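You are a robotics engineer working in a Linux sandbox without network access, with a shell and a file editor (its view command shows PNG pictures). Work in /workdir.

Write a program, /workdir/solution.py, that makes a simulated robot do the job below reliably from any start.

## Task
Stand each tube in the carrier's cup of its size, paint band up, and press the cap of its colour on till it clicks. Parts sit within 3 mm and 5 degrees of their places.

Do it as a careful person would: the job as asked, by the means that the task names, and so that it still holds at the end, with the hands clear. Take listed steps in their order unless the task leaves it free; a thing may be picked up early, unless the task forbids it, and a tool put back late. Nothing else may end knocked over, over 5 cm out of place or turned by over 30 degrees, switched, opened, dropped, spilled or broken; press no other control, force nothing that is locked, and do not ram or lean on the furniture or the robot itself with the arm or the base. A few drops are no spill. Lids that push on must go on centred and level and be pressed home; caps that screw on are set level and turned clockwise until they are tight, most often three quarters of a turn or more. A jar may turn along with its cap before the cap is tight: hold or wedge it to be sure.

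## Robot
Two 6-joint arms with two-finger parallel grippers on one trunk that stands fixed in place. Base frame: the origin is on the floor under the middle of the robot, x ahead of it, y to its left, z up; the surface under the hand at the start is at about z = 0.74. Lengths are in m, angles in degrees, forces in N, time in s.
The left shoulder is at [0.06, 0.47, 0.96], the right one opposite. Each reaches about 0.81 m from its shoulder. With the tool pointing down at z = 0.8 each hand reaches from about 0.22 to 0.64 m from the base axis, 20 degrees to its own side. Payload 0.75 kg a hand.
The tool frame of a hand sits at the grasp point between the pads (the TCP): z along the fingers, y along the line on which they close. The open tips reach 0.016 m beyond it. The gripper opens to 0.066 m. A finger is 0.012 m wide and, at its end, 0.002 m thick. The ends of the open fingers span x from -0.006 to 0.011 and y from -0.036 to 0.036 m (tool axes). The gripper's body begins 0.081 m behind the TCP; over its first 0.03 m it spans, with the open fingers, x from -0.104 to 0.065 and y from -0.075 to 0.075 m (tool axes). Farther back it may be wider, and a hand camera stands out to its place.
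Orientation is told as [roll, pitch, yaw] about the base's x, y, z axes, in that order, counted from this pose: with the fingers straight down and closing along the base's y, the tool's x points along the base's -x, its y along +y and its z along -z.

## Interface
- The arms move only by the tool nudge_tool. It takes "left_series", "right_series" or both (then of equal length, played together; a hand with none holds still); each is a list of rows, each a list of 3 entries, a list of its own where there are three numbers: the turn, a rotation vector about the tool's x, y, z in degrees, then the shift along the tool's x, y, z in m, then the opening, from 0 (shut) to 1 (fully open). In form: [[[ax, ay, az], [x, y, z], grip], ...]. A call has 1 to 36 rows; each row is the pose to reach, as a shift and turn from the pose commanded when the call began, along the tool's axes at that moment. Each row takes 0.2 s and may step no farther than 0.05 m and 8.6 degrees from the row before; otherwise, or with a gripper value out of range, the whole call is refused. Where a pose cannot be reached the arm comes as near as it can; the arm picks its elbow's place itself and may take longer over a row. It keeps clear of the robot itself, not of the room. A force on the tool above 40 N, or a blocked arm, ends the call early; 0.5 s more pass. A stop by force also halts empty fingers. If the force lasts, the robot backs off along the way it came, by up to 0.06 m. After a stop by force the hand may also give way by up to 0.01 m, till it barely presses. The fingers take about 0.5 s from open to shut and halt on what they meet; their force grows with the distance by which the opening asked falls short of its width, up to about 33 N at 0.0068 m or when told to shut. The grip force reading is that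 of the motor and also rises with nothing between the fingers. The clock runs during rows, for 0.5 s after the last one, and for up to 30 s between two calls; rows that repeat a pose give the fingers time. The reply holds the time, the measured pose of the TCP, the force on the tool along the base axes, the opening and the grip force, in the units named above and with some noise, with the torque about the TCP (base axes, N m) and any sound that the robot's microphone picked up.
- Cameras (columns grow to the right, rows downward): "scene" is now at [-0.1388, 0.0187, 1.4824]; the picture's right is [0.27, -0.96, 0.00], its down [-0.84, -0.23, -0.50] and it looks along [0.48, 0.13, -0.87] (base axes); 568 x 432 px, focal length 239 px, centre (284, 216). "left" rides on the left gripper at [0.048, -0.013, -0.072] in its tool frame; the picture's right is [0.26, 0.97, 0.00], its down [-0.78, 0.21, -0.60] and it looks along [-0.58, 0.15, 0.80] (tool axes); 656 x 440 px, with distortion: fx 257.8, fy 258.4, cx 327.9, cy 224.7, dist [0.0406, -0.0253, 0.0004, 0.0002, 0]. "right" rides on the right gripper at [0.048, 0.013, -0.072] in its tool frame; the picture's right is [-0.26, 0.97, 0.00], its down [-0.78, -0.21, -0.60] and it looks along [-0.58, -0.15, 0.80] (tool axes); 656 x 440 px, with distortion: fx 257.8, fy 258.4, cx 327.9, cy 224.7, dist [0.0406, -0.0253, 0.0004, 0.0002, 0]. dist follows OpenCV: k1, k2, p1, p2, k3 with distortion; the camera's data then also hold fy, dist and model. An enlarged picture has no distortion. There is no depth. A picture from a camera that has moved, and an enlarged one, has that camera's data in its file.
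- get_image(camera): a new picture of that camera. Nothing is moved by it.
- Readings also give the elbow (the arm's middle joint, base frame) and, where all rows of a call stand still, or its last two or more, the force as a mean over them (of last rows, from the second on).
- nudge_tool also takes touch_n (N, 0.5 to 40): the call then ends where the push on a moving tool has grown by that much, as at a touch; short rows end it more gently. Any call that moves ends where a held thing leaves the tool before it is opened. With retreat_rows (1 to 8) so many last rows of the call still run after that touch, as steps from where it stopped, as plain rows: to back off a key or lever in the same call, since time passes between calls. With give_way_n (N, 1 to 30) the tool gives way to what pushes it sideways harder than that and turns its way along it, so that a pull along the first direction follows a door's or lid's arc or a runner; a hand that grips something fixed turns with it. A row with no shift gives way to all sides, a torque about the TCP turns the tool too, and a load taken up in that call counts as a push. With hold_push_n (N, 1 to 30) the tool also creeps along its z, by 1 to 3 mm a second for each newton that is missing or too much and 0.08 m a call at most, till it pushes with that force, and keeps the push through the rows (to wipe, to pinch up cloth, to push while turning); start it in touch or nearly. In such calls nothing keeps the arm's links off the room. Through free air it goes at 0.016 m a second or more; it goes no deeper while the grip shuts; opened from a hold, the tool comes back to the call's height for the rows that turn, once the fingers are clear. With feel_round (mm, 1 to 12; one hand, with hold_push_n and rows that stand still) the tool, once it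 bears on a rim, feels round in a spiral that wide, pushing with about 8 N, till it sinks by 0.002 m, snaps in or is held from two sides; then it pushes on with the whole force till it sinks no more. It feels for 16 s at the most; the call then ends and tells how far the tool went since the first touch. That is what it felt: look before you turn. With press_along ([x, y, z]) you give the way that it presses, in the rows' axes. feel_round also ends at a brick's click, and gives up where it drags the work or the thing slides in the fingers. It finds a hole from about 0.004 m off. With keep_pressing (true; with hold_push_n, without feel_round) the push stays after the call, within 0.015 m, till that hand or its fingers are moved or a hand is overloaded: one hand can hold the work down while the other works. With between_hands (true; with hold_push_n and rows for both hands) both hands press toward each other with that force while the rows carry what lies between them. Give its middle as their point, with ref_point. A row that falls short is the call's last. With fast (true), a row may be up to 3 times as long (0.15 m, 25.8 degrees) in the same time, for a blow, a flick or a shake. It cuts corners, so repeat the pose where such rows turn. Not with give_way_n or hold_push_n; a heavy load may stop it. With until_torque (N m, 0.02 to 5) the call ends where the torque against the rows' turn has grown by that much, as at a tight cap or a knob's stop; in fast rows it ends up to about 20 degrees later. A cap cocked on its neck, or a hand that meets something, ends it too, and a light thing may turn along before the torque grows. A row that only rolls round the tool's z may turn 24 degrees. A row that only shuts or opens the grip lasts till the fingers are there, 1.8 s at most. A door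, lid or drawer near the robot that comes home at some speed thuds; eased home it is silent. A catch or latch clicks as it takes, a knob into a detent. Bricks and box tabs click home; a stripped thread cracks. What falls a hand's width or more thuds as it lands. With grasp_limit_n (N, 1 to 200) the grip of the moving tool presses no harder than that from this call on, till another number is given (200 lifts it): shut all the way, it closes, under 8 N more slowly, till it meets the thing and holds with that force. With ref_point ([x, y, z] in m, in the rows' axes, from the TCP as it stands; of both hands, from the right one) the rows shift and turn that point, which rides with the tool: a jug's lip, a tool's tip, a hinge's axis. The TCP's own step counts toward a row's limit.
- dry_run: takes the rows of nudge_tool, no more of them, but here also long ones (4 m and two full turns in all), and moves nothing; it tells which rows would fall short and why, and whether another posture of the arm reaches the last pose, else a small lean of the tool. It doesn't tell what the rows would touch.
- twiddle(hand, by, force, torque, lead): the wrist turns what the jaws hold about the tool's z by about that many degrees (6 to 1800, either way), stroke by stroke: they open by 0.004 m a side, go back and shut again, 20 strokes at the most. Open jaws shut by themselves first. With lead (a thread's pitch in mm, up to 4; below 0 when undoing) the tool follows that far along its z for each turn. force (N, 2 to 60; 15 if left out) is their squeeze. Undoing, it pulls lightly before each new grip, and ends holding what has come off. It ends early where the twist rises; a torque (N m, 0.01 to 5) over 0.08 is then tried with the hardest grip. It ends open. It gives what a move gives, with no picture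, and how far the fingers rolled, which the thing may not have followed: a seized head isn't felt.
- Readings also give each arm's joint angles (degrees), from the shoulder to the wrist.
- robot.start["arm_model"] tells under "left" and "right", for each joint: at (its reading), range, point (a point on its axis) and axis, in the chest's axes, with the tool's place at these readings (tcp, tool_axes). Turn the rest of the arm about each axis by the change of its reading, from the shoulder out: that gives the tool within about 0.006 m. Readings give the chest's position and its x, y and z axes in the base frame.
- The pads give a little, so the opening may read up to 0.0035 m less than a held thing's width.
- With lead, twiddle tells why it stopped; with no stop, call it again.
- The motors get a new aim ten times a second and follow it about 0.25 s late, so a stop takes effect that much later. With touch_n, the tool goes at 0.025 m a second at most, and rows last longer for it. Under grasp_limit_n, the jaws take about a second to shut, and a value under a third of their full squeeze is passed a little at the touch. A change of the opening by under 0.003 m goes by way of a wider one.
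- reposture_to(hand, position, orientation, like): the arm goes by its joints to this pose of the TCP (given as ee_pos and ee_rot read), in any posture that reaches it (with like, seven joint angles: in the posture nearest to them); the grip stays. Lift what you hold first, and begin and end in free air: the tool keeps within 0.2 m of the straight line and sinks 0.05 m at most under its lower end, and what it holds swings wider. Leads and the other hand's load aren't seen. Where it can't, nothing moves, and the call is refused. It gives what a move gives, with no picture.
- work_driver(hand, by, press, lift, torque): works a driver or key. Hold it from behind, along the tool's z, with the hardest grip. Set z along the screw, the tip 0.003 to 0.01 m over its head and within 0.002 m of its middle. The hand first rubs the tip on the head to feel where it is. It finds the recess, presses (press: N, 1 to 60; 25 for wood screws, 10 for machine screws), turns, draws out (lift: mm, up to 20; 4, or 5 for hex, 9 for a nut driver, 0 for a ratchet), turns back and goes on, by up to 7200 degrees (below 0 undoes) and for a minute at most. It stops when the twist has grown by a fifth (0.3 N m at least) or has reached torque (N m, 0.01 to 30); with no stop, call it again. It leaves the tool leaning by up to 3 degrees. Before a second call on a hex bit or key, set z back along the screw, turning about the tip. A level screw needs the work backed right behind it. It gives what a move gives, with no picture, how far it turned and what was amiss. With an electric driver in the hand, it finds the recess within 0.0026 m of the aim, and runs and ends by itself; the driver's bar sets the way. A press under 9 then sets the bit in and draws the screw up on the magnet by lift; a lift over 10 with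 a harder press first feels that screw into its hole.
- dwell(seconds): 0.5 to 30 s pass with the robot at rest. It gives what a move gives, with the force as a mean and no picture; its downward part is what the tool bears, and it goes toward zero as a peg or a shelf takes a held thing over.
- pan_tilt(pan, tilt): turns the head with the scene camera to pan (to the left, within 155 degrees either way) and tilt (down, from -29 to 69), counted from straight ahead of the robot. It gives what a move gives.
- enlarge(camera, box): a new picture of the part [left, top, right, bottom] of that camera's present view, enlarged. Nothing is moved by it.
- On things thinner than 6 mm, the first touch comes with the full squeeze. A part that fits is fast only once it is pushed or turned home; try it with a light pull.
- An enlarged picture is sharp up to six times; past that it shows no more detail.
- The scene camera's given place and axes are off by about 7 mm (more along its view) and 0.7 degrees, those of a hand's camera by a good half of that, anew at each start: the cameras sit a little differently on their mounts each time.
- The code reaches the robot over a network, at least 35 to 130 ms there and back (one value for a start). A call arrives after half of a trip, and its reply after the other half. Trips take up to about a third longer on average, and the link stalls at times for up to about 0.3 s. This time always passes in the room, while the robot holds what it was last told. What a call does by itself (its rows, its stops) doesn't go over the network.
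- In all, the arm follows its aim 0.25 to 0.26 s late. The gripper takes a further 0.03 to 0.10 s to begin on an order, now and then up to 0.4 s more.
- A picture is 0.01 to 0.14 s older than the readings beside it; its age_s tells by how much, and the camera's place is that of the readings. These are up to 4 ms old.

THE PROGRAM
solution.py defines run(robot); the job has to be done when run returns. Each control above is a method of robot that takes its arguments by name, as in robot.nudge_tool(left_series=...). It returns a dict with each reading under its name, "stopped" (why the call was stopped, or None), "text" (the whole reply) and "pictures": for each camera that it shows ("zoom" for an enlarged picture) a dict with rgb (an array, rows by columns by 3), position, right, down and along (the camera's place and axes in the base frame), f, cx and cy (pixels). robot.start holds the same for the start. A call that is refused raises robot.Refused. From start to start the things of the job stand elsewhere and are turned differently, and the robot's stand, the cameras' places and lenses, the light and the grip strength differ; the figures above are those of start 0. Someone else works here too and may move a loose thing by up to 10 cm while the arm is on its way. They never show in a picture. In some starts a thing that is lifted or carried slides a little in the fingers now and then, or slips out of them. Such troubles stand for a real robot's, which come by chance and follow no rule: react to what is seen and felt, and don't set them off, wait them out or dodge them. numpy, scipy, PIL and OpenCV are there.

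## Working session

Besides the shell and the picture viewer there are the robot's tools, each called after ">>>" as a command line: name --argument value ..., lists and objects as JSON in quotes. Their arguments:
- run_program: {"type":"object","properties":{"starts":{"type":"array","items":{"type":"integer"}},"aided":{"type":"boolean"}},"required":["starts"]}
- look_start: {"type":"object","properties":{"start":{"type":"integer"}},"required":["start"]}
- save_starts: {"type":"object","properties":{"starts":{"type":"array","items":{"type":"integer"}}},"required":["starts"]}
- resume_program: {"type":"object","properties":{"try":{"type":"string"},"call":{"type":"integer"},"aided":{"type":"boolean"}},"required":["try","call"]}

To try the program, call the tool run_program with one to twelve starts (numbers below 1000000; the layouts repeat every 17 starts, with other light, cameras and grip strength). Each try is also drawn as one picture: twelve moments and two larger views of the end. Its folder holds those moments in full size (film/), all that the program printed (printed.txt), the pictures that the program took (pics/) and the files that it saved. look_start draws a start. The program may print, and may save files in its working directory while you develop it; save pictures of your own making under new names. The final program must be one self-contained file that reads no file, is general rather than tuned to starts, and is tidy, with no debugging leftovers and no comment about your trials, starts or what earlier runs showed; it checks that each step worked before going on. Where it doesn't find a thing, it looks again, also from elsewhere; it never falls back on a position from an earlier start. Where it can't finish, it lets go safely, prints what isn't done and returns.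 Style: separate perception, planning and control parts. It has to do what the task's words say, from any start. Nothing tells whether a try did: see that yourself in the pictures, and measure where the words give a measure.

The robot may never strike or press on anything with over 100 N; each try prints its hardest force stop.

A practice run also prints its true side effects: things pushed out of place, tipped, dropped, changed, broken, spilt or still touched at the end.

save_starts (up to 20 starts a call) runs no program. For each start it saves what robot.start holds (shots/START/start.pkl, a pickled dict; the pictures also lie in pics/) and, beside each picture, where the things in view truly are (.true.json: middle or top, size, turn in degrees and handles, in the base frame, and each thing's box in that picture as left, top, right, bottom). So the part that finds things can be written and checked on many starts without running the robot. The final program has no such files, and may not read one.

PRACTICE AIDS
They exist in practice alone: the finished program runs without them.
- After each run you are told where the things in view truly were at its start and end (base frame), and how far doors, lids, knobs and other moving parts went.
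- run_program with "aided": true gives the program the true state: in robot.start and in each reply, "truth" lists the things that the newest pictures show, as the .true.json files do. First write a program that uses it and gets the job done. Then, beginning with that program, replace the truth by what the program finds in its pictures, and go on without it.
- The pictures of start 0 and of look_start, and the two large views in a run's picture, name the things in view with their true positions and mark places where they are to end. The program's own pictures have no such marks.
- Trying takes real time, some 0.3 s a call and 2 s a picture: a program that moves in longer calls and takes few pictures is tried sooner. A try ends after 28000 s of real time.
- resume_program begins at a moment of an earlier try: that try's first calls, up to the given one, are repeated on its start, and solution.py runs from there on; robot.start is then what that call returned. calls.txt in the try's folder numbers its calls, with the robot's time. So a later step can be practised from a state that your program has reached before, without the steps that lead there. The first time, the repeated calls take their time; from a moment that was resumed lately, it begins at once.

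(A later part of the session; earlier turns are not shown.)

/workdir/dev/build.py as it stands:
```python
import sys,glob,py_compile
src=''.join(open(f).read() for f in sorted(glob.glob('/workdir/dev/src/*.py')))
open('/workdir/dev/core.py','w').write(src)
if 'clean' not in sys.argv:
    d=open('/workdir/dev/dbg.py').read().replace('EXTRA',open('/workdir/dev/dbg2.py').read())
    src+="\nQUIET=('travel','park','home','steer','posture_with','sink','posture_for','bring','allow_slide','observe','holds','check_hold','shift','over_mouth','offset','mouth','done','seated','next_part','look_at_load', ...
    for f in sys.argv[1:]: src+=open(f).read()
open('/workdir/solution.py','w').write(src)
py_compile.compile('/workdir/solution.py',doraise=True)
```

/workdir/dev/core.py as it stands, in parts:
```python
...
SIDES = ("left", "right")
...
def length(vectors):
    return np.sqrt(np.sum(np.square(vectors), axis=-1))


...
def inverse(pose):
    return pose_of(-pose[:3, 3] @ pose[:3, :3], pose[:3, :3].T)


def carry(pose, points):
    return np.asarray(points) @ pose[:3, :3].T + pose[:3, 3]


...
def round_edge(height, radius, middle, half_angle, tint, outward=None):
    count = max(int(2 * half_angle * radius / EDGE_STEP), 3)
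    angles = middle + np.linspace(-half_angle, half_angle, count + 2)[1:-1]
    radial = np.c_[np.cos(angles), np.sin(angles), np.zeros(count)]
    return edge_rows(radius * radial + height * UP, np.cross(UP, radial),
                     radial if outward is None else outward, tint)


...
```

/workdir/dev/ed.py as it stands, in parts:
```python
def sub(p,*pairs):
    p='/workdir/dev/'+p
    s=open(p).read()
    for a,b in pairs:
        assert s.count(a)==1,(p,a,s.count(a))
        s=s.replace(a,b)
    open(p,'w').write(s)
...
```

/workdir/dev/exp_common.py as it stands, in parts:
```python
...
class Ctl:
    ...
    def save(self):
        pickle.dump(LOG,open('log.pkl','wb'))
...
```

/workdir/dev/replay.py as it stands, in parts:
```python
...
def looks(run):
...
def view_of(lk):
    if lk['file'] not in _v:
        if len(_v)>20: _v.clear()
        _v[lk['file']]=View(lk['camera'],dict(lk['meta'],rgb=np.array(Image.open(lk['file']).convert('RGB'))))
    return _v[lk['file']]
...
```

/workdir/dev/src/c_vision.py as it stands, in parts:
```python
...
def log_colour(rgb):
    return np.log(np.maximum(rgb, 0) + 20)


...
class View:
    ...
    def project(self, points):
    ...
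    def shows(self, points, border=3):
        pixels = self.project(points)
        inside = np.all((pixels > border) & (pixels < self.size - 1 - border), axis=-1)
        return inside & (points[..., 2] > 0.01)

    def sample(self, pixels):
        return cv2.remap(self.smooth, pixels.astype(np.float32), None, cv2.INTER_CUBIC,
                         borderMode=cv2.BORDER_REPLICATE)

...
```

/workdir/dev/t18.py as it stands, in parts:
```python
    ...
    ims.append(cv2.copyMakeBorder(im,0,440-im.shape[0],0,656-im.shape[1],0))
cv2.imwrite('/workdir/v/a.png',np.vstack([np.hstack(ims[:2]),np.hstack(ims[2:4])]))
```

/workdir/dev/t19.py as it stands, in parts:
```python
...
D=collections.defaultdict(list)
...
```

```bash
cd /workdir/dev; cat dbg.py dbg2.py drop.py t19.py ld.py off.py t14.py fit.sh sh.sh ed.py
```

```text
# ======================= practice-only instrumentation =======================
import pickle, time, traceback, copy, os
np.set_printoptions(precision=2, suppress=True, linewidth=200)
OUT = None
DBG = dict(n=0, real=0, truth={}, looks=[], calls=[], job=None, pics=0)
def say(*a): print(*a, file=OUT, flush=True)
def truth_pose(part):
    t = DBG['truth'].get(part.name)
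    if t is None: return None
    c = np.array(t['centre'], float)
    if isinstance(part, Carrier):
        R = rotation(0, 0, t['yaw'] * DEG)
        return pose_of(np.r_[c[:2], TABLE] + R @ (0, 0.006, 0), R)
    return pose_of(c)
def note_truth(reply):
    for t in reply.get('truth', []) or []:
        n = t['name']
        if n == 'tube carrier': n = 'carrier'
        elif n.endswith('banded tube'): n = n.split()[0] + ' tube'
        elif n == 'end cap':
            n = {26: 'yellow', 31: 'red', 36: 'blue', 41: 'green'}.get(int(round(t['size'][0] * 1000)), '?') + ' cap'
        else: continue
        old = DBG['truth'].get(n)
        job = DBG['job']
        if old and job and length(np.array(old['centre']) - t['centre']) > 0.012:
            part = [p for p in job.parts if p.name == n]
            if part and job.belief.parent.get(part[0]) not in SIDES: say('   ## MOVED', DBG['n'], n, old['centre'], '->', t['centre'], t['yaw'], t['tilt'])
        DBG['truth'][n] = t
def err(belief, part):
    T = truth_pose(part)
    if T is None or not belief.knows(part): return ''
    return 'err %s tilt %s/%.1f' % ((belief.pose(part)[:3, 3] - T[:3, 3]) * 1000, DBG['truth'][part.name]['tilt'], lean_of(belief.pose(part)) / DEG)
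def wrap(cls, name, before=None, after=None):
    f = getattr(cls, name)
    def g(self, *a, **k):
        if before: before(self, *a, **k)
        r = f(self, *a, **k)
        if after: after(self, r, *a, **k)
        return r
    setattr(cls, name, g)
def _call(self, r, name, **k):
    DBG['n'] += 1; DBG['real'] += 1
    note_truth(r)
    DBG['force'] = {s: r[s + '_contact_force'] for s in SIDES if s + '_contact_force' in r} or DBG.get('force')
    DBG['calls'].append(dict(n=DBG['n'], name=name, kw=k, r={a: b for a, b in r.items() if a not in ('pictures', 'text')}))
    if r.get('stopped'): say('   ## STOP', DBG['n'], name, r['stopped'])
    if r.get('heard'): say('   ## heard', DBG['n'], r['heard'])
wrap(Rig, 'call', after=_call)
def _admit(self, view, camera, picture):
    view.n = DBG['n']; view.meta = {a: b for a, b in picture.items() if a != 'rgb'}
wrap(Eyes, 'admit', after=_admit)
def _sight_before(self, view, part, leeway=None):
    DBG['snap'] = pickle.dumps(self.belief.__dict__) if False else None
def overlay(eyes, view, part, s):
    if not hasattr(view, 'canvas'): view.canvas = np.ascontiguousarray(view.rgb[:, :, ::-1].astype(np.uint8))
    fit = OutlineFit(view, part, eyes.hider(view, part)); tr = fit.trace(s.pose)
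    if not tr.count: return
    off, found = fit.find_edges(tr, 1.5 * max(1.0, np.median(tr.scale) / 4000))
    for p, o, f, sc in zip(tr.pixels, off, found, tr.scale):
        cv2.circle(view.canvas, tuple(int(v) for v in p * 16), 14, (0, 255, 0) if f and abs(o) < 1.7 * np.hypot(.45, .00015 * sc) else (255, 0, 255), -1, cv2.LINE_AA, 4)
    os.makedirs('ov', exist_ok=True); cv2.imwrite('ov/%03d_%s.jpg' % (view.n, view.node[1]), view.canvas, [1, 92])
    return tr.count
def _sight(self, s, view, part, leeway=None):
    DBG['last'] = (view, part, s, leeway is not None)
    if DBG.get('infind') and s is not None and not self.convincing(s):
        say('      poor', view.n, view.node[1], part.name, 'seen %.2f share %.2f surprise %.1f' % (s.seen, s.share, s.surprise))
wrap(Eyes, 'sight', after=_sight)
def _find_before(self, view, part):
    DBG['infind'] = True
    b = self.belief
    DBG['looks'].append(dict(n=view.n, camera=view.node[1], meta=view.meta, part=part.name, joints=copy.deepcopy(b.joints), openings=dict(b.openings),
        errors=copy.deepcopy(b.errors), expect=b.expect(part, view.node), cam=b.pose(view.node), layout={p.name: T for p, T in b.layout().items()},
        parents={p.name: getattr(b.parent[p], 'name', b.parent[p]) for p in b.layout()}, truth=copy.deepcopy(DBG['truth'])))
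    DBG['prev'] = b.expect(part, view.node)[0]
def _find(self, r, view, part):
    DBG['infind'] = False
    _, _, s, wide = DBG['last']; DBG['looks'][-1].update(result=r, sighting=None if s is None else tuple(s))
    if s is None: return
    cnt = overlay(self, view, part, s)
    d = (self.belief.pose(view.node)[:3, :3] @ (s.pose[:3, 3] - DBG['prev'][:3, 3])) * 1000
    say('    ', view.n, view.node[1], part.name, r + (' WIDE' if wide else ''), 'n', cnt, 'share %.2f sur %.1f' % (s.share, s.surprise), 'innov', d, err(self.belief, part))
wrap(Eyes, 'find', _find_before, _find)
def _search(self, r, part):
    say('   search', part.name, r, self.belief.pose(part)[:3, 3] * 1000 if r else '', err(self.belief, part))
    if r: self.confirm(part)
wrap(Survey, 'search', after=_search)
def _init(self, r, robot):
    DBG.update(n=0, real=0, truth={}, looks=[], calls=[], setbacks=0)
    DBG['job'] = self; DBG['start'] = robot.start; note_truth(robot.start)
wrap(Job, '__init__', after=_init)
def arm_report(b):
    for s in SIDES:
        sd = np.sqrt(np.diag(b.covariance))
        say('  ', s, 'off', b.errors[s][0] / DEG, 'sd', sd[b.block[s]][:6] / DEG, 'flex', b.errors[s][1] / DEG)
        if s in b.mounts:
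            say('      mount', to_twist(inverse(b.mounts[s]) @ b.local['camera', s]) * np.r_[[1000] * 3, [1 / DEG] * 3], 'sd', sd[b.block['camera', s]] * np.r_[[1000] * 3, [1 / DEG] * 3])
def short(x):
    return getattr(x, 'name', None) or (x if isinstance(x, (str, int, float, Exception)) else '')
for _cls in (Job, Skills):
  for _name in [n for n, f in vars(_cls).items() if callable(f) and not isinstance(f, staticmethod) and not n.startswith('_') and n not in QUIET]:
    def _b(self, *a, _name=_name, **k):
        say('%d [%.0fs cpu %.0f] %s' % (DBG['n'], time.time() - DBG['t0'], time.process_time(), _name), *[short(x) for x in a])
    wrap(_cls, _name, before=_b)
def _observed(self, r, side, parts, helpers=(), focus=None):
    if len(parts) == 2 and self.belief.parent.get(parts[1]) == side:
        part = parts[1]; b = self.belief
        end = carry(b.pose(part), -part.half * UP) - self.mouth(part)
        sd = np.sqrt(np.diag(b.expect(part, parts[0])[1]))[:3] * 1000
        say('   => offset', end * 1000, 'sd', sd, 'lean %.1f' % (lean_of(b.pose(part)) / DEG), 'local', b.local[part][:3, 3] * 1000, 'slant %.1f' % (np.arccos(-b.local[part][2, 2]) / DEG), 'F', DBG['force'][side], 'w %.1f' % (self.arms[side].width * 1000))
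wrap(Eyes, 'observe', after=lambda self, r, *a, **k: _observed(DBG['job'].skills, r, *a, **k))
def _brought(self, r, side, tool):
    now = self.belief.pose(side)
    say('      step', DBG['n'], 'miss', (now[:3, 3] - tool[:3, 3]) * 1000, 'turn', tool[:3, :3] @ to_twist(inverse(tool) @ now)[3:] / DEG, 'F', DBG['force'][side])
wrap(Skills, 'bring', after=_brought)
def _ran(self, r, start, posture):
    b = self.belief; now = b.pose(self.side); tool = self.chain.pose(posture)
    say('      runup', DBG['n'], 'miss', (now[:3, 3] - tool[:3, 3]) * 1000, 'dq', (posture - start) / DEG, 'q', posture / DEG)
wrap(Arm, 'run_up', after=_ran)
def _sunk(self, r, side, part, gap):
    end = carry(self.belief.pose(part), -part.half * UP) - self.mouth(part)
    say('      sunk', DBG['n'], part.name, 'to %.1f' % (gap * 1000), end * 1000, 'F', DBG['force'][side])
wrap(Skills, 'sink', after=_sunk)
wrap(Job, 'calibrate', after=lambda self, r, side: arm_report(self.belief))
def node_name(n): return getattr(n, 'name', n)
def dump_state(job, *a):
    b = job.belief; os.makedirs('st', exist_ok=True)
    S = dict(start={k: (v if k != 'pictures' else {c: {a: b for a, b in p.items() if a != 'rgb'} for c, p in v.items()}) for k, v in DBG['start'].items()},
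        belief={k: getattr(b, k) for k in ('joints', 'openings', 'errors', 'mounts', 'fixtures', 'covariance')},
        parent={node_name(k): node_name(v) for k, v in b.parent.items()}, local={node_name(k): v for k, v in b.local.items()},
        arms={s: {k: getattr(a, k) for k in ('q', 'aim', 'width', 'trims', 'opening')} for s, a in job.rig.arms.items()},
        order=[c.colour for c in job.order], truth=DBG['truth'], n=DBG['n'], real=DBG['real'], clicked=[p.name for p in job.skills.clicked])
    DBG['dumped'] = True
    pickle.dump(S, open('st/%04d.pkl' % DBG['real'], 'wb'))
wrap(Job, 'advance', before=dump_state); wrap(Job, 'take_stock', before=dump_state)
def _note(self, r, part, setback):
    DBG['setbacks'] = DBG.get('setbacks', 0) + 1
    if DBG['setbacks'] > DBG.get('limit', 7): raise SystemExit('too many setbacks (practice limit)')
wrap(Job, 'note', after=_note)
EXTRA
_run = run
def run(robot):
    global OUT
    DBG['t0'] = time.time(); OUT = open('out.txt', 'w')
    try:
        _run(robot)
    except BaseException:
        say(traceback.format_exc()); raise
    finally:
        say('end', DBG['n'], 'calls', round(time.time() - DBG['t0']), 's')
        if DBG['job']: arm_report(DBG['job'].belief)
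        pickle.dump(dict(looks=DBG['looks'], calls=DBG['calls']), open('log.pkl', 'wb'))

# practice only: let each part fall once, some moves after it was picked
DROP = dict(count=None, done=set())
def _picked(self, r, part, stance):
    DBG['limit'] = 16
    if 'rnd' not in DBG or DBG['n'] < DBG.get('lastpick', 0): DBG['rnd'] = np.random.default_rng(int(abs(DBG['start']['left_ee_pos'][0]) * 1e4) + int(DBG['start']['pictures']['scene']['f'] * 100)); DROP['done'] = set()
    DBG['lastpick'] = DBG['n']
    if part.name not in DROP['done'] and (DROP_KINDS in part.name):
        DROP.update(count=int(DBG['rnd'].integers(1, 7)), side=stance.side); DROP['done'].add(part.name)
wrap(Skills, 'pick', after=_picked)
def _sent(self, r, aim):
    if DROP['count'] is not None and self.side == DROP['side']:
        DROP['count'] -= 1
        if DROP['count'] <= 0 and self.belief.held_by(self.side):
            DROP['count'] = None
            say('   ## DROP', DBG['n'], self.belief.held_by(self.side).name, self.belief.pose(self.belief.held_by(self.side))[:3, 3].round(3) * 1000)
            self.set_fingers(self.width + 0.006); self.set_fingers(0); self.stopped = True
            raise Setback('practice drop')
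wrap(Arm, 'send', after=_sent)
DROP_KINDS = ''
import sys
from replay import *
import collections
D=collections.defaultdict(list)
for run in sum([glob.glob('/workdir/runs/%s*'%a) for a in sys.argv[1:]],[]):
    for lk in looks(run):
        if lk['part'].endswith('cap') and lk['result']=='found' and 'file' in lk and lk['parents'][lk['part']] is None:
            cap=PARTS[lk['part']]; T=lk['sighting'][0]; v=view_of(lk); eye=inverse(T)[:3,3]
            way=np.sign(eye[2]); scale=v.focal[0]/length(eye)*abs(unit(eye)[2])
            def ring(r):
                P=carry(T,round_edge(way*cap.half,r,0,np.pi,'black')[:,:3]); P=P[v.shows(P)]
                return np.median(log_colour(v.sample(v.project(P)[None])).mean(-1))
            D[lk['truth'][lk['part']]['tilt']>90,min(int(scale/400),4)].append((ring(cap.radius-0.0015)-ring(cap.radius-0.005),lk['n'],run[-11:]))
for k in sorted(D):
    a=np.array([x[0] for x in D[k]]); print(k,len(a),np.percentile(a,[0,5,50,95,100]), max(D[k])[1:], min(D[k])[1:])
"""load a state dump into a belief and planner"""
import pickle,glob
from core import *
np.set_printoptions(precision=2, suppress=True, linewidth=200)
def load(run,n):
    run='/workdir/runs/'+run
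    first=pickle.load(open(sorted(glob.glob(run+'/st/*.pkl'))[0],'rb'))
    S=pickle.load(open(run+'/st/%04d.pkl'%n,'rb')); start=S['start'] or pickle.load(open('/workdir/shots/%d/start.pkl'%(int(run.split('start')[-1])%17),'rb'))
    carrier=Carrier(); tubes={c:Tube(c,carrier) for c in TUBE_RADII}; caps={c:Cap(tubes[c]) for c in TUBE_RADII}
    parts=[carrier,*tubes.values(),*caps.values()]; N={p.name:p for p in parts}
    b=Belief({s:Chain(s,start) for s in SIDES},parts)
    for k,v in S['belief'].items(): setattr(b,k,v)
    b.parent={N.get(k,k):N.get(v,v) for k,v in S['parent'].items()}
    b.local={N.get(k,k):v for k,v in S['local'].items()}
    pl=Planner(b,carrier); pl.tubes=tubes; pl.caps=caps; return b,pl,S
"""offline helpers: a belief from the truth of a saved start"""
import pickle,json,time
from core import *
np.set_printoptions(precision=2, suppress=True, linewidth=200)
def setup(i):
    start=pickle.load(open(f'/workdir/shots/{i}/start.pkl','rb'))
    things=json.load(open(f'/workdir/shots/{i}/pics/000_scene.true.json'))['things']
    carrier=Carrier(); tubes={c:Tube(c,carrier) for c in TUBE_RADII}; caps={c:Cap(tubes[c]) for c in TUBE_RADII}
    parts=[carrier,*tubes.values(),*caps.values()]
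    b=Belief({s:Chain(s,start) for s in SIDES},parts)
    for s in SIDES: b.joints[s]=np.delete(start[s+'_joint angles'],2)*DEG
    for t in things:
        c=np.array(t['centre'],float)
        if t['name']=='tube carrier':
            R=rotation(0,0,t['yaw']*DEG); b.hang(carrier,None,pose_of(np.r_[c[:2],TABLE]+R@(0,0.006,0),R),spreads(1,1,1,1,1,1))
        elif t['name']=='end cap':
            col={26:'yellow',31:'red',36:'blue',41:'green'}[int(round(t['size'][0]*1000))]
            b.hang(caps[col],None,pose_of(c),spreads(1,1,1,1,1,1))
        elif 'banded' in t['name']:
            col=t['name'].split()[0]
            b.hang(tubes[col],None,lying(c,np.pi if col=='yellow' else 0),spreads(1,1,1,1,1,1))
    pl=Planner(b,carrier); pl.tubes=tubes; pl.caps=caps
    for tube in tubes.values():
        pose=b.pose(tube); across=unit(np.cross(pose[:3,2],UP))
        for along in (-0.04,0.04):
            centre=carry(pose,along*UP); b.fixtures.append(np.r_[centre[:2],TABLE+0.018,across,0.04,0.009])
    for s in SIDES: b.joints[s]=pl.parked(s)
    return b,pl
"""dry plan of the whole job on each layout"""
from off import *
import sys
def dry(b,pl,verbose=True):
    out=[]; ok=True
    order=pl.order(list(pl.caps.values()))
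    for cap in order:
        for part in (cap.mate,cap):
            txt=part.name.replace(' ','')[:1]+part.name.split()[1][0]+':'
            for k in range(6):
                L=b.layout(); side=b.parent[part]
                if side is None:
                    st=pl.best_picking(part,L)
                    if st.cost==np.inf: txt+='NOPICK'; ok=False; break
                    b.joints[st.side]=st.q; b.hang(part,st.side,b.pose(st.side)@st.grip,np.eye(6)); txt+='%s%.0f(%.1f)'%(st.side[0].upper(),np.arccos(-st.grip[2,2])/DEG,st.cost)
                    continue
                g=b.local[part]; d=pl.placing(side,part,g,L); t=pl.passing_on(part,L)(side,g) if d.cost>pl.EASY else d
                if t.cost<d.cost and t.side!=side:
                    gi,ta=pl.meeting(part,side,t.grip); b.joints[ta.side]=ta.q; b.hang(part,ta.side,b.pose(ta.side)@ta.grip,np.eye(6)); txt+='>H%.0f'%(np.arccos(-t.grip[2,2])/DEG); b.joints[side]=pl.parked(side)
                elif t.cost<d.cost:
                    b.hang(part,None,b.chains[side].pose(t.q)@t.grip,np.eye(6)); txt+='>T'
                elif d.cost==np.inf: txt+='NOPLACE'; ok=False; break
                else:
                    try: w=pl.waiting(part,d); txt+='[%.1f %d]'%(d.cost,1000*(b.chains[side].pose(w)[2,3]-b.chains[side].pose(d.q)[2,3]))
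                    except Setback: txt+='NOWAIT'; ok=False
                    break
            b.hang(part,part.mate,part.home(b.layout()),np.eye(6)); out.append(txt)
            for s in SIDES: b.joints[s]=pl.parked(s)
    return ok,' '.join(out)
if __name__=='__main__':
  for i in map(int,sys.argv[1:]):
    t=time.time(); b,pl=setup(i); ok,txt=dry(b,pl); print(i,ok,'%.0fs'%(time.time()-t),txt,flush=True)
#!/bin/bash
# per-insertion summary
python3 - "$@" <<'P'
import re,sys,glob
for run in sorted(sum([glob.glob('/workdir/runs/%s*'%a) for a in sys.argv[1:]],[])):
    print(run.split('/')[-1]); line=''
    try: L=open(run+'/out.txt').read().splitlines()
    except OSError: continue
    last=''
    for l in L:
        m=re.match(r'(\d+) \[.*?\] (\w+) ?(.*)',l)
        if m and m[2]=='mate':
            if line: print(line)
            line='  %s %s:'%(m[1],m[3].strip()); k=0
        elif 'runup' in l: k+=1
        elif '=> offset' in l:
            v=[float(x) for x in re.findall(r'-?\d+\.\d*',l)]; last='(%.1f %.1f %.1f)'%tuple(v[:3]); sd=max(v[3:5])
            if want: line+=last; want=False
        elif m and m[2]=='enter': line+=' r%d%s sd%.2f'%(k,last,sd); k=0; first=True
        elif 'sunk' in l and first: want=True; first=False; line+='>'
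        elif m and m[2] in('note',): line+='\n   !! '+m[1]+' '+m[3][:110]+'\n   '
        elif m and m[2] in('hand_over','set_down','push_home','put_away','inspect'): line+=' ['+m[2]+']'
        elif '##' in l: line+=' {'+('snap' if 'snap' in l else l.strip()[3:120])+'}'
        elif l.startswith('end '): line+='\n  '+l
        elif l.startswith('0 ['): want=first=False
    print(line)
P
#!/bin/bash
# summary of a run's trace
grep -vE "^     [0-9]+ (left|right|scene) .* found n|  step |=> offset|\] (grasp|mate|take_places|back_off|let_go|advance|deliver|fetch|survey|press|pick|enter) |carrier seen 0.[01]|carrier hidden|mount \[| off \[" /workdir/runs/$1/out.txt | cut -c1-${2:-150}
def sub(p,*pairs):
    p='/workdir/dev/'+p
    s=open(p).read()
    for a,b in pairs:
        assert s.count(a)==1,(p,a,s.count(a))
        s=s.replace(a,b)
    open(p,'w').write(s)
def between(p,a,b,new):
    p='/workdir/dev/'+p
    s=open(p).read(); assert s.count(a)==1,(a,s.count(a)); i=s.index(a); j=s.index(b,i) if b else len(s)
    open(p,'w').write(s[:i]+new+s[j:])
```

```bash
cd /workdir/dev; cat replay.py; ./fit.sh 024; for s in 35 36 37; do grep -E "DROP|MOVED|search|note" ../runs/024_start$s/out.txt | cut -c1-170 | head -70; echo; done
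```

```text
import pickle,glob,json
from core import *
from PIL import Image
np.set_printoptions(precision=2, suppress=True, linewidth=220)
_c=Carrier(); _t=[Tube(c,_c) for c in TUBE_RADII]; PARTS={p.name:p for p in [_c]+_t+[Cap(t) for t in _t]}
def looks(run):
    L=pickle.load(open(run+'/log.pkl','rb'))
    metas={f[:-5]:json.load(open(f)) for f in glob.glob(run+'/pics/*.json') if 'true' not in f}
    for lk in L['looks']:
        m=lk['meta']
        for f,mm in metas.items():
            if all(np.allclose(mm[k],m[k]) for k in ('position','along','f','cx','cy','age_s') if k in m and k in mm):
                lk['file']=f+'.png'; break
    return L['looks']
_v={}
def view_of(lk):
    if lk['file'] not in _v:
        if len(_v)>20: _v.clear()
        _v[lk['file']]=View(lk['camera'],dict(lk['meta'],rgb=np.array(Image.open(lk['file']).convert('RGB'))))
    return _v[lk['file']]
class Fake:
    def __init__(s,lk,start):
        s.lk=lk; s.chains={d:Chain(d,start) for d in SIDES}
    def pose(s,node): return s.lk['cam']
    def layout(s): return {PARTS[n]:T for n,T in s.lk['layout'].items()}
    def arm_balls(s,side):
        q=s.lk['joints'][side]; e=s.lk['errors'][side]
        return np.vstack(s.chains[side].balls(q+e[0]+e[2]+e[1]*s.chains[side].torques(q,0),s.lk['openings'][side]))
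def hider(lk,part,start):
    e=Eyes.__new__(Eyes); e.belief=Fake(lk,start); return e.hider(view_of(lk),part)
def start_of(i): return pickle.load(open(f'/workdir/shots/{i%17}/start.pkl','rb'))
024_start35
  120 green tube: {DROP 126 green tube [618.  63. 936.]}
   !! 128 green tube practice drop
   
  214 blue tube: {DROP 220 blue tube [544.  52. 981.]} {heard 221 thud}
   !! 222 blue tube practice drop
   
  311 blue tube: r2(-0.2 -0.2 4.0) sd0.26>(-0.8 -0.7 -5.6)
  383 blue cap: {DROP 384 blue cap [ 489. -146.  832.]}
   !! 386 blue cap practice drop
   
  473 blue cap: r4(-0.2 0.4 3.9) sd0.22>(-0.2 2.0 2.0) r2(0.3 -0.0 5.0) sd0.21>(0.6 1.6 1.3) r3(0.2 -0.3 3.3) sd0.21>(0.3 0.7 1.5) r2(-0.5 -0.0 4.4) sd0.20>(-0.3 1.6 1.9)
   !! 586 blue cap the blue cap won't go home
   
  645 blue cap: r5(-0.6 0.0 1.5) sd0.22>(-0.4 1.2 1.6) r2(-0.5 0.2 4.9) sd0.21>(0.1 2.3 1.8) r3(0.4 -0.3 3.2) sd0.22>(0.2 2.3 2.4) r5(-0.3 0.3 3.4) sd0.20>(-0.7 1.7 2.4)
   !! 767 blue cap the blue cap won't go home
   
  836 blue cap: r2(0.1 -0.6 3.9) sd0.24>(-0.2 1.3 2.0) r2(0.3 -0.5 4.2) sd0.22>(0.9 0.8 1.6) r4(0.1 -0.2 3.7) sd0.21>(0.8 1.8 1.4) r2(0.2 0.3 4.5) sd0.22>(0.7 1.5 1.5)
   !! 947 blue cap the blue cap won't go home
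   
  1018 blue cap: r5(0.3 0.6 3.2) sd0.23>(0.3 3.5 1.9) r5(0.1 0.3 4.5) sd0.22>(0.3 2.3 1.8) r3(0.0 0.3 3.7) sd0.21>(-0.0 1.6 2.1) r3(0.4 -0.0 3.1) sd0.23>(0.8 1.5 1.7)
   !! 1145 blue cap the blue cap won't go home
   
  1217 blue cap: r4(-0.3 -0.5 3.6) sd0.30>(-0.2 -0.4 0.8) r8(0.5 -0.4 2.5) sd0.56>(-0.2 1.8 2.0) r6(0.1 0.0 4.5) sd0.23>(0.5 1.9 1.8) r4(-0.5 0.6 4.3) sd0.22>(0.6 2.0 1.3)
   !! 1367 blue cap the blue cap won't go home
   
  1426 blue cap: r3(0.1 -0.2 2.8) sd0.22>(0.6 -0.2 1.2) r7(0.1 -0.5 4.5) sd0.20>(0.4 0.1 1.2) r3(0.3 -0.5 3.7) sd0.20>(0.4 -0.4 0.8) r1(0.1 -0.5 5.3) sd0.25>(0.3 -0.8 0.5)
   !! 1545 blue cap the blue cap won't go home
   
  1618 blue cap: r8(-0.1 0.1 2.8) sd1.67>(2.2 0.7 2.8) r4(0.7 0.2 1.9) sd0.30>(1.0 1.7 1.9) r5(-0.2 0.1 4.0) sd0.23>(0.7 1.3 2.2) r2(0.3 -0.2 3.8) sd0.21>(0.8 -0.2 1.1)
   !! 1757 blue cap the blue cap won't go home
   
  1817 blue cap: r4(-0.1 -0.1 2.9) sd0.21>(1.0 0.4 0.5) r2(0.0 0.3 5.8) sd0.18>(0.4 0.7 1.2) r2(-0.2 -0.1 3.9) sd0.19>(0.2 0.3 1.0) r3(0.3 0.5 4.0) sd0.19>(0.2 0.5 0.8)
   !! 1928 blue cap the blue cap won't go home
    [put_away]
   !! 1972 blue cap there is no way to put the blue cap down
    [put_away]
   !! 2022 blue cap there is no way to put the blue cap down
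    [put_away]
   !! 2053 blue cap there is no way to put the blue cap down
    [put_away]
   !! 2103 blue cap there is no way to put the blue cap down
    [put_away]
   !! 2153 blue cap there is no way to put the blue cap down
    [put_away]
   !! 2215 blue cap there is no way to put the blue cap down
   
  end 2215 calls 2164 s
024_start36
  127 yellow tube: {DROP 128 yellow tube [339. 345. 875.]} {heard 129 thud}
   !! 130 yellow tube practice drop
   
  173 yellow tube: r3(0.3 -0.7 2.2) sd0.25>(-0.1 -0.7 -5.7)
  249 yellow cap: {DROP 250 yellow cap [ 427. -153.  846.]} {heard 251 thud}
   !! 252 yellow cap practice drop
    {MOVED 283 yellow cap [0.424, -0.153, 0.75] -> [0.396, -0.181, 0.751] 98.0 0} {MOVED 284 yellow cap [0.396, -0.181, 0.751] -> [0.358, -0.22, 0.75] 92.0 0}
   !! 285 yellow cap the yellow cap isn't seen where it was
    [set_down]
  374 yellow cap: r4(-0.6 0.1 -0.7) sd0.24>(-0.3 0.0 -3.0) r3(-0.3 -0.4 4.2) sd0.24>(-0.1 -0.3 -4.9) {snap}
  477 red tube: {DROP 478 red tube [340. 216. 880.]} {heard 479 thud}
   !! 480 red tube practice drop
   
  518 red tube: r3(-0.2 -0.2 2.9) sd0.24>(-0.2 -0.1 -6.5)
  592 red cap: {DROP 607 red cap [598.   2. 916.]} {heard 608 thud}
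   !! 609 red cap practice drop
    [inspect]
   !! 636 red cap there is no way to take the red cap to its place
    [inspect]
   !! 653 red cap there is no way to take the red cap to its place
   
  682 blue tube: {DROP 686 blue tube [532. 124. 937.]} {heard 687 thud}
   !! 688 blue tube practice drop
    [inspect]
   !! 711 blue tube there is no way to take the blue tube to its place
    [inspect]
   !! 728 blue tube there is no way to take the blue tube to its place
   
  757 green tube: {DROP 760 green tube [435.  42. 933.]} {heard 761 thud}
   !! 762 green tube practice drop
    {STOP 802 reposture_to stopped (left hand): the arm was blocked (hand on the robot's body); the commanded pose is now }
   !! 802 green tube the left arm was stopped: stopped (left hand): the arm was blocked (hand on the robot's body); the 
    {STOP 849 reposture_to stopped (right hand): the arm was blocked (hand on the robot's body); the commanded pose is now}
   !! 849 green tube the right arm was stopped: stopped (right hand): the arm was blocked (hand on the robot's body); th
    [inspect]
   !! 893 red cap there is no way to take the red cap to its place
    [inspect]
   !! 932 red cap there is no way to take the red cap to its place
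    [inspect]
   !! 971 red cap there is no way to take the red cap to its place
    [inspect]
   !! 1006 blue tube there is no way to take the blue tube to its place
   
  end 1006 calls 896 s
024_start37
  130 yellow tube: {DROP 136 yellow tube [617. 135. 888.]}
   !! 138 yellow tube practice drop
    [inspect]
   !! 164 yellow tube there is no way to take the yellow tube to its place
    [inspect]
   !! 182 yellow tube there is no way to take the yellow tube to its place
   
  212 red tube: {DROP 218 red tube [571. -23. 884.]}
   !! 220 red tube practice drop
   
  259 red cap: {DROP 261 red cap [450.  48. 878.]} {heard 262 thud}
   !! 263 red cap practice drop
   
  299 red cap: r2(-0.1 0.5 2.6) sd0.22>(-0.1 -0.2 -4.6) {snap}
  371 blue tube: {DROP 372 blue tube [392. 404. 878.]}
   !! 374 blue tube practice drop
   
  406 blue tube: r2(-0.4 -0.1 4.6) sd0.23>(0.3 0.1 -1.7) r2(-0.2 -0.2 4.0) sd0.21>(0.5 0.2 -1.6) r3(-0.3 -0.5 2.5) sd0.19>(-0.1 -0.7 -0.9) r2(0.2 0.6 3.3) sd0.19>(0.2 0.5 -1.9)
   !! 515 blue tube the blue tube won't go home
   
  535 blue tube: r2(0.2 -0.1 3.4) sd0.19>(-0.3 -0.6 -5.2)
  610 blue cap: {DROP 611 blue cap [ 445. -186.  823.]}
   !! 613 blue cap practice drop
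   
  652 blue cap: r2(-0.2 0.5 4.0) sd0.22>(0.4 0.8 1.3) r2(-0.5 0.3 3.8) sd0.23>(0.3 2.0 1.9) r2(0.1 -0.1 4.8) sd0.24>(1.2 1.7 2.2) r2(-0.4 -0.4 3.0) sd0.23>(0.4 1.5 1.8)
   !! 754 blue cap the blue cap won't go home
   
  771 blue cap: r2(0.3 -0.1 4.8) sd0.19>(0.8 -0.5 0.8) r6(0.3 -0.7 3.8) sd0.20>(1.6 0.1 0.9) r4(0.1 0.4 4.2) sd0.20>(0.9 0.8 1.2) r2(-0.3 -0.2 3.9) sd0.20>(0.7 0.8 1.1)
   !! 890 blue cap the blue cap won't go home
   
  909 blue cap: r2(0.2 0.3 4.2) sd0.50>(1.2 1.2 0.5) r4(0.6 -0.2 2.1) sd0.45>(1.6 0.7 0.9) r5(0.0 0.1 3.0) sd0.45>(0.1 0.9 1.2) r4(-0.2 0.2 1.6) sd0.54>(0.8 1.3 0.8)
   !! 1031 blue cap the blue cap won't go home
   
  1048 blue cap: r2(-0.5 0.3 2.0) sd0.23>(0.1 1.7 1.8) r4(0.2 0.2 4.4) sd0.25>(0.8 1.1 1.6) r2(0.1 -0.3 4.6) sd0.25>(0.7 0.9 2.0) r2(0.1 -0.1 3.5) sd0.25>(0.7 1.5 2.2)
   !! 1156 blue cap the blue cap won't go home
   
  1176 blue cap: r3(0.5 -0.5 3.6) sd0.20>(1.7 0.5 1.5) r2(-0.1 0.5 3.5) sd0.21>(0.4 1.4 1.8) r3(-0.5 -0.5 2.7) sd0.21>(0.4 0.8 1.6) r3(0.5 0.1 2.8) sd0.22>(1.3 0.3 1.6)
   !! 1290 blue cap the blue cap won't go home
   
  1314 blue cap:
   !! 1331 blue cap the right hand doesn't hold the blue cap
    {STOP 1332 nudge_tool stopped in row 1 (right hand): the held thing left the tool; the commanded pose is now the measu}
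   !! 1332  the right arm was stopped: stopped in row 1 (right hand): the held thing left the tool; the commanded pose is
   
  1389 green tube: {DROP 1393 green tube [550. 139. 956.]} {heard 1394 thud}
   !! 1395 green tube practice drop
   
  1431 green tube: r2(-0.5 -0.5 3.1) sd0.22>(-0.4 -0.6 -5.5)
  1506 green cap: {DROP 1509 green cap [ 472. -228.  839.]}
   !! 1511 green cap practice drop
   
  end 1511 calls 1375 s
   search carrier True [518.25  44.54 740.01] err [-4.81 -6.39  0.01] tilt 0/0.0
   search yellow tube True [491.41 388.56 763.59] err [ 1.41 -3.44 -2.41] tilt 90/90.0
   search red tube True [491.09 259.22 767.52] err [ 1.09 -4.78 -2.48] tilt 90/90.3
   search blue tube True [494.54 452.65 771.32] err [ 4.54 -3.35 -1.68] tilt 90/89.7
   search green tube True [494.62 323.5  774.57] err [ 4.62 -4.5  -2.43] tilt 90/89.8
   search yellow cap True [ 506.32 -104.37  750.31] err [-6.68 -8.37  0.31] tilt 0/0.0
   search red cap True [423.88 -75.68 750.32] err [-9.12 -6.68  0.32] tilt 0/0.0
   search blue cap True [ 411.28 -221.26  750.3 ] err [-11.72  -7.26   0.3 ] tilt 0/0.0
   search green cap True [ 379.1  -154.98  750.3 ] err [-10.9   -5.98   0.3 ] tilt 0/0.0
98 [85s cpu 17] note_rack
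   ## DROP 126 green tube [618.  63. 936.]
128 [116s cpu 23] note green tube practice drop
   search green tube False  
   search green tube False  
   search green tube False  
   search green tube False  
   search green tube False  
   search green tube False  
   search green tube False  
   search green tube False  
   search green tube False  
   search green tube False  
   search green tube False  
   ## DROP 220 blue tube [544.  52. 981.]
222 [194s cpu 32] note blue tube practice drop
   search blue tube True [563.03 116.32 769.12] err [  7.03   3.32 -13.88] tilt 118/108.6
   search green tube False  
   search green tube False  
   search green tube False  
   search green tube False  
   search green tube False  
   search green tube False  
   search green tube False  
   search green tube False  
   search green tube False  
   search green tube False  
   search green tube False  
   ## DROP 384 blue cap [ 489. -146.  832.]
386 [326s cpu 48] note blue cap practice drop
   search green tube False  
   search blue cap True [ 515.8  -220.65  750.3 ] err [-6.2  -1.65 -0.7 ] tilt 180/0.0
   search green tube False  
   search green tube False  
   search green tube False  
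   search green tube False  
   search green tube False  
   search green tube False  
   search green tube False  
   search green tube False  
   search green tube False  
   search green tube False  
586 [493s cpu 65] note blue cap the blue cap won't go home
   search green tube False  
   search green tube False  
   search green tube False  
   search green tube False  
   search green tube False  
   search green tube False  
   search green tube False  
   search green tube True [620.92  68.41 810.82] err [-347.08  -85.59   53.82] tilt 90/3.6
767 [660s cpu 79] note blue cap the blue cap won't go home
   search green tube False  
   search green tube False  
   search green tube False  
   search green tube False  
   search green tube False  
   search green tube False  
   search green tube False  
   search green tube False  
   search green tube False  

   search carrier True [534.17  10.63 740.01] err [-14.25   3.62   0.01] tilt 0/0.1
   search yellow tube True [325.   342.37 763.36] err [-15.     0.37  -2.64] tilt 90/89.7
   search red tube True [327.57 215.2  765.89] err [-12.43   1.2   -4.11] tilt 90/90.3
   search blue tube True [327.22 408.41 768.39] err [-12.78   2.41  -4.61] tilt 90/90.2
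   search green tube True [327.89 279.41 773.54] err [-12.11   1.41  -3.46] tilt 90/89.7
   search yellow cap True [ 333.8  -178.76  750.3 ] err [-11.2   -0.76   0.3 ] tilt 0/0.0
   search red cap True [ 330.26 -117.23  750.3 ] err [-11.74  -0.23   0.3 ] tilt 0/0.0
   search blue cap True [ 280.57 -420.81  750.3 ] err [-10.43  -1.81   0.3 ] tilt 0/0.0
   search green cap True [ 352.54 -292.63  750.3 ] err [-10.46  -0.63   0.3 ] tilt 0/0.0
103 [86s cpu 15] note_rack
   ## DROP 128 yellow tube [339. 345. 875.]
130 [112s cpu 19] note yellow tube practice drop
   search yellow tube True [348.81 343.13 764.01] err [ 1.81  1.13 -1.99] tilt 90/89.9
   ## DROP 250 yellow cap [ 427. -153.  846.]
252 [216s cpu 28] note yellow cap practice drop
   search yellow cap True [ 425.93 -153.63  750.3 ] err [ 1.93 -0.63  0.3 ] tilt 0/0.0
   ## MOVED 283 yellow cap [0.424, -0.153, 0.75] -> [0.396, -0.181, 0.751] 98.0 0
   ## MOVED 284 yellow cap [0.396, -0.181, 0.751] -> [0.358, -0.22, 0.75] 92.0 0
285 [248s cpu 37] note yellow cap the yellow cap isn't seen where it was
   search yellow cap True [ 359.54 -220.81  750.3 ] err [ 1.54 -0.81  0.3 ] tilt 0/0.0
   ## DROP 478 red tube [340. 216. 880.]
480 [414s cpu 53] note red tube practice drop
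   search red tube True [355.33  32.79 751.6 ] err [ 1.33 -0.21 -1.4 ] tilt 90/89.8
   ## DROP 607 red cap [598.   2. 916.]
609 [522s cpu 63] note red cap practice drop
   search red cap True [625.72 -21.81 750.27] err [ 9.72 -0.81 -7.73] tilt 180/0.0
636 [542s cpu 67] note red cap there is no way to take the red cap to its place
653 [558s cpu 71] note red cap there is no way to take the red cap to its place
   ## DROP 686 blue tube [532. 124. 937.]
688 [589s cpu 75] note blue tube practice drop
   search blue tube True [720.15 298.62 751.55] err [ 5.15  2.62 -3.45] tilt 90/90.4
711 [611s cpu 83] note blue tube there is no way to take the blue tube to its place
728 [625s cpu 87] note blue tube there is no way to take the blue tube to its place
   ## DROP 760 green tube [435.  42. 933.]
762 [653s cpu 91] note green tube practice drop
   search green tube False  
   search green tube False  
   search green tube False  
   search green tube True [208.27  50.31 756.53] err [ 2.27 -4.69 -0.47] tilt 90/89.9
802 [693s cpu 98] note green tube the left arm was stopped: stopped (left hand): the arm was blocked (hand on the robot's body); the commanded pose is now the measured on
   search green tube False  
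   search green tube False  
   search green tube False  
   search green tube True [208.31  49.82 757.13] err [ 2.31 -5.18  0.13] tilt 90/89.9
849 [745s cpu 105] note green tube the right arm was stopped: stopped (right hand): the arm was blocked (hand on the robot's body); the commanded pose is now the measured
   search green tube False  
   search green tube False  
   search green tube False  
   search green tube True [210.83  51.05 758.85] err [ 4.83 -3.95  1.85] tilt 90/89.9
893 [789s cpu 112] note red cap there is no way to take the red cap to its place
   search green tube False  
   search green tube False  
   search green tube False  
   search green tube True [212.12  49.01 759.26] err [ 6.12 -5.99  2.26] tilt 90/89.9
932 [826s cpu 118] note red cap there is no way to take the red cap to its place
   search green tube False  
   search green tube False  
   search green tube False  
   search green tube True [213.38  46.65 758.02] err [ 7.38 -8.35  1.02] tilt 90/89.7
971 [864s cpu 125] note red cap there is no way to take the red cap to its place
   search green tube False  
   search green tube False  
   search green tube False  
   search green tube True [214.23  44.01 758.13] err [  8.23 -10.99   1.13] tilt 90/89.8
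1006 [896s cpu 131] note blue tube there is no way to take the blue tube to its place
    self.note(part, setback)
  File "solution.py", line 2250, in _note

   search carrier True [521.85 -25.83 740.01] err [-12.47  -6.84   0.01] tilt 0/0.0
   search yellow tube True [382.83 336.43 763.14] err [-7.17 -5.57 -2.86] tilt 90/89.9
   search red tube True [383.01 208.72 765.94] err [-6.99 -5.28 -4.06] tilt 90/90.2
   search blue tube True [386.38 401.97 768.78] err [-3.62 -4.03 -4.22] tilt 90/89.7
   search green tube True [385.27 272.84 773.25] err [-4.73 -5.16 -3.75] tilt 90/90.0
   search yellow cap True [ 350.85 -279.86  750.3 ] err [-14.15  -7.86   0.3 ] tilt 0/0.0
   search red cap True [314.55  82.68 750.3 ] err [-10.45  -6.32   0.3 ] tilt 0/0.0
   search blue cap True [ 424.93 -224.43  750.3 ] err [-13.07  -8.43   0.3 ] tilt 0/0.0
   search green cap True [ 454.31 -297.24  750.3 ] err [-13.69  -9.24   0.3 ] tilt 0/0.0
105 [85s cpu 15] note_rack
   ## DROP 136 yellow tube [617. 135. 888.]
138 [117s cpu 20] note yellow tube practice drop
   search yellow tube True [724.75 108.22 748.67] err [-0.25 -5.78 -1.33] tilt 90/90.1
164 [143s cpu 28] note yellow tube there is no way to take the yellow tube to its place
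182 [160s cpu 33] note yellow tube there is no way to take the yellow tube to its place
   ## DROP 218 red tube [571. -23. 884.]
220 [198s cpu 38] note red tube practice drop
   search red tube True [571.14 -22.21 812.33] err [-3.86 -5.21 -0.67] tilt 0/1.4
   ## DROP 261 red cap [450.  48. 878.]
263 [235s cpu 45] note red cap practice drop
   search red cap True [434.82  11.03 750.33] err [ 1.82 -2.97 -7.67] tilt 0/0.0
   ## DROP 372 blue tube [392. 404. 878.]
374 [322s cpu 53] note blue tube practice drop
   search blue tube True [382.49 406.92 769.86] err [ 1.49  0.92 -3.14] tilt 90/89.4
515 [447s cpu 63] note blue tube the blue tube won't go home
   ## DROP 611 blue cap [ 445. -186.  823.]
613 [533s cpu 69] note blue cap practice drop
   search blue cap True [ 472.97 -215.76  750.3 ] err [-5.03 -4.76 -0.7 ] tilt 180/0.0
754 [653s cpu 79] note blue cap the blue cap won't go home
890 [795s cpu 88] note blue cap the blue cap won't go home
1031 [936s cpu 96] note blue cap the blue cap won't go home
1156 [1057s cpu 104] note blue cap the blue cap won't go home
1290 [1180s cpu 113] note blue cap the blue cap won't go home
1331 [1221s cpu 117] note blue cap the right hand doesn't hold the blue cap
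1332 [1222s cpu 117] note  the right arm was stopped: stopped in row 1 (right hand): the held thing left the tool; the commanded pose is now the measured one
   search red tube False  
   search blue cap True [504.1  -21.38 887.33] err [-1.9  -3.38 -0.67] tilt 180/2.7
   search red tube False  
   search red tube False  
   search red tube True [572.67 -20.87 812.92] err [-2.33 -3.87 -0.08] tilt 0/0.9
   ## DROP 1393 green tube [550. 139. 956.]
1395 [1275s cpu 128] note green tube practice drop
   search green tube True [532.42 141.89 807.77] err [-4.58 -3.11  2.77] tilt 0/0.1
   ## DROP 1509 green cap [ 472. -228.  839.]
1511 [1375s cpu 137] note green cap practice drop
    self.note(part, setback)
  File "solution.py", line 2250, in _note
```

```bash
cd /workdir/dev; python3 build.py; python3 - <<'E'
from ed import *
sub('t19.py',("P=P[v.shows(P)]\n","P=P[v.shows(P)]\n                if len(P)<5: return np.nan\n"),("a=np.array([x[0] for x in D[k]]);","D[k]=[x for x in D[k] if x[0]==x[0]]; a=np.array([x[0] for x in D[k]]);"))
E
time python3 t19.py 023 024 022
```

```text
(False, 0) 67 [-0.07 -0.02  0.08  0.16  0.18] (39, '023_start34') (58, '024_start37')
(False, 1) 62 [-0.12 -0.09 -0.01  0.12  0.21] (37, '023_start31') (98, '023_start33')
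(False, 2) 231 [-0.09 -0.03  0.    0.04  0.09] (754, '022_start27') (608, '022_start27')
(False, 3) 161 [-0.2  -0.06  0.01  0.08  0.16] (290, '024_start37') (174, '023_start30')
(False, 4) 10 [-0.05 -0.05  0.01  0.05  0.06] (318, '024_start36') (472, '023_start30')
(True, 1) 5 [0.94 0.94 0.96 1.01 1.02] (653, '024_start36') (893, '024_start36')
(True, 2) 15 [0.03 0.04 1.51 1.54 1.55] (811, '024_start36') (643, '024_start36')
(True, 3) 5 [0.94 0.95 0.99 1.31 1.32] (461, '024_start35') (640, '024_start37')
real	0m36.286s
user	0m34.285s
sys	0m0.898s
```

```bash
cd /workdir/dev; cat > t20.py <<'E'
import sys
from replay import *
tiles=[]
for run in sum([glob.glob('/workdir/runs/%s*'%a) for a in sys.argv[1:]],[]):
    for lk in looks(run):
        if lk['part'].endswith('cap') and lk['result']=='found' and 'file' in lk and lk['truth'][lk['part']]['tilt']>90:
            cap=PARTS[lk['part']]; T=lk['sighting'][0]; v=view_of(lk); eye=inverse(T)[:3,3]
            way=np.sign(eye[2]); scale=v.focal[0]/length(eye)
            def ring(r):
                P=carry(T,round_edge(way*cap.half,r,0,np.pi,'black')[:,:3]); P=P[v.shows(P)]
                if len(P)<5: return np.nan
                return np.median(log_colour(v.sample(v.project(P)[None])).mean(-1))
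            st=ring(cap.radius-0.0015)-ring(cap.radius-0.005)
            if lk['parents'][lk['part']] in SIDES and lk['n']%7: continue
            c=v.project(T[:3,3]); h=scale*0.04
            M=np.array([[80/h,0,80-c[0]*80/h],[0,80/h,80-c[1]*80/h]])
            im=cv2.warpAffine(v.rgb.astype(np.uint8),M,(160,160),flags=cv2.INTER_CUBIC)
            cv2.putText(im,'%d %s %.2f'%(lk['n'],lk['camera'][0],st),(2,12),0,0.45,(255,255,255),1)
            tiles.append(im)
tiles=tiles[:60]
while len(tiles)%10: tiles.append(tiles[0]*0)
Image.fromarray(np.vstack([np.hstack(tiles[i:i+10]) for i in range(0,len(tiles),10)])).save('/workdir/v/a.png')
E
python3 t20.py 024_start36 024_start37
```

```text
(no output)
```

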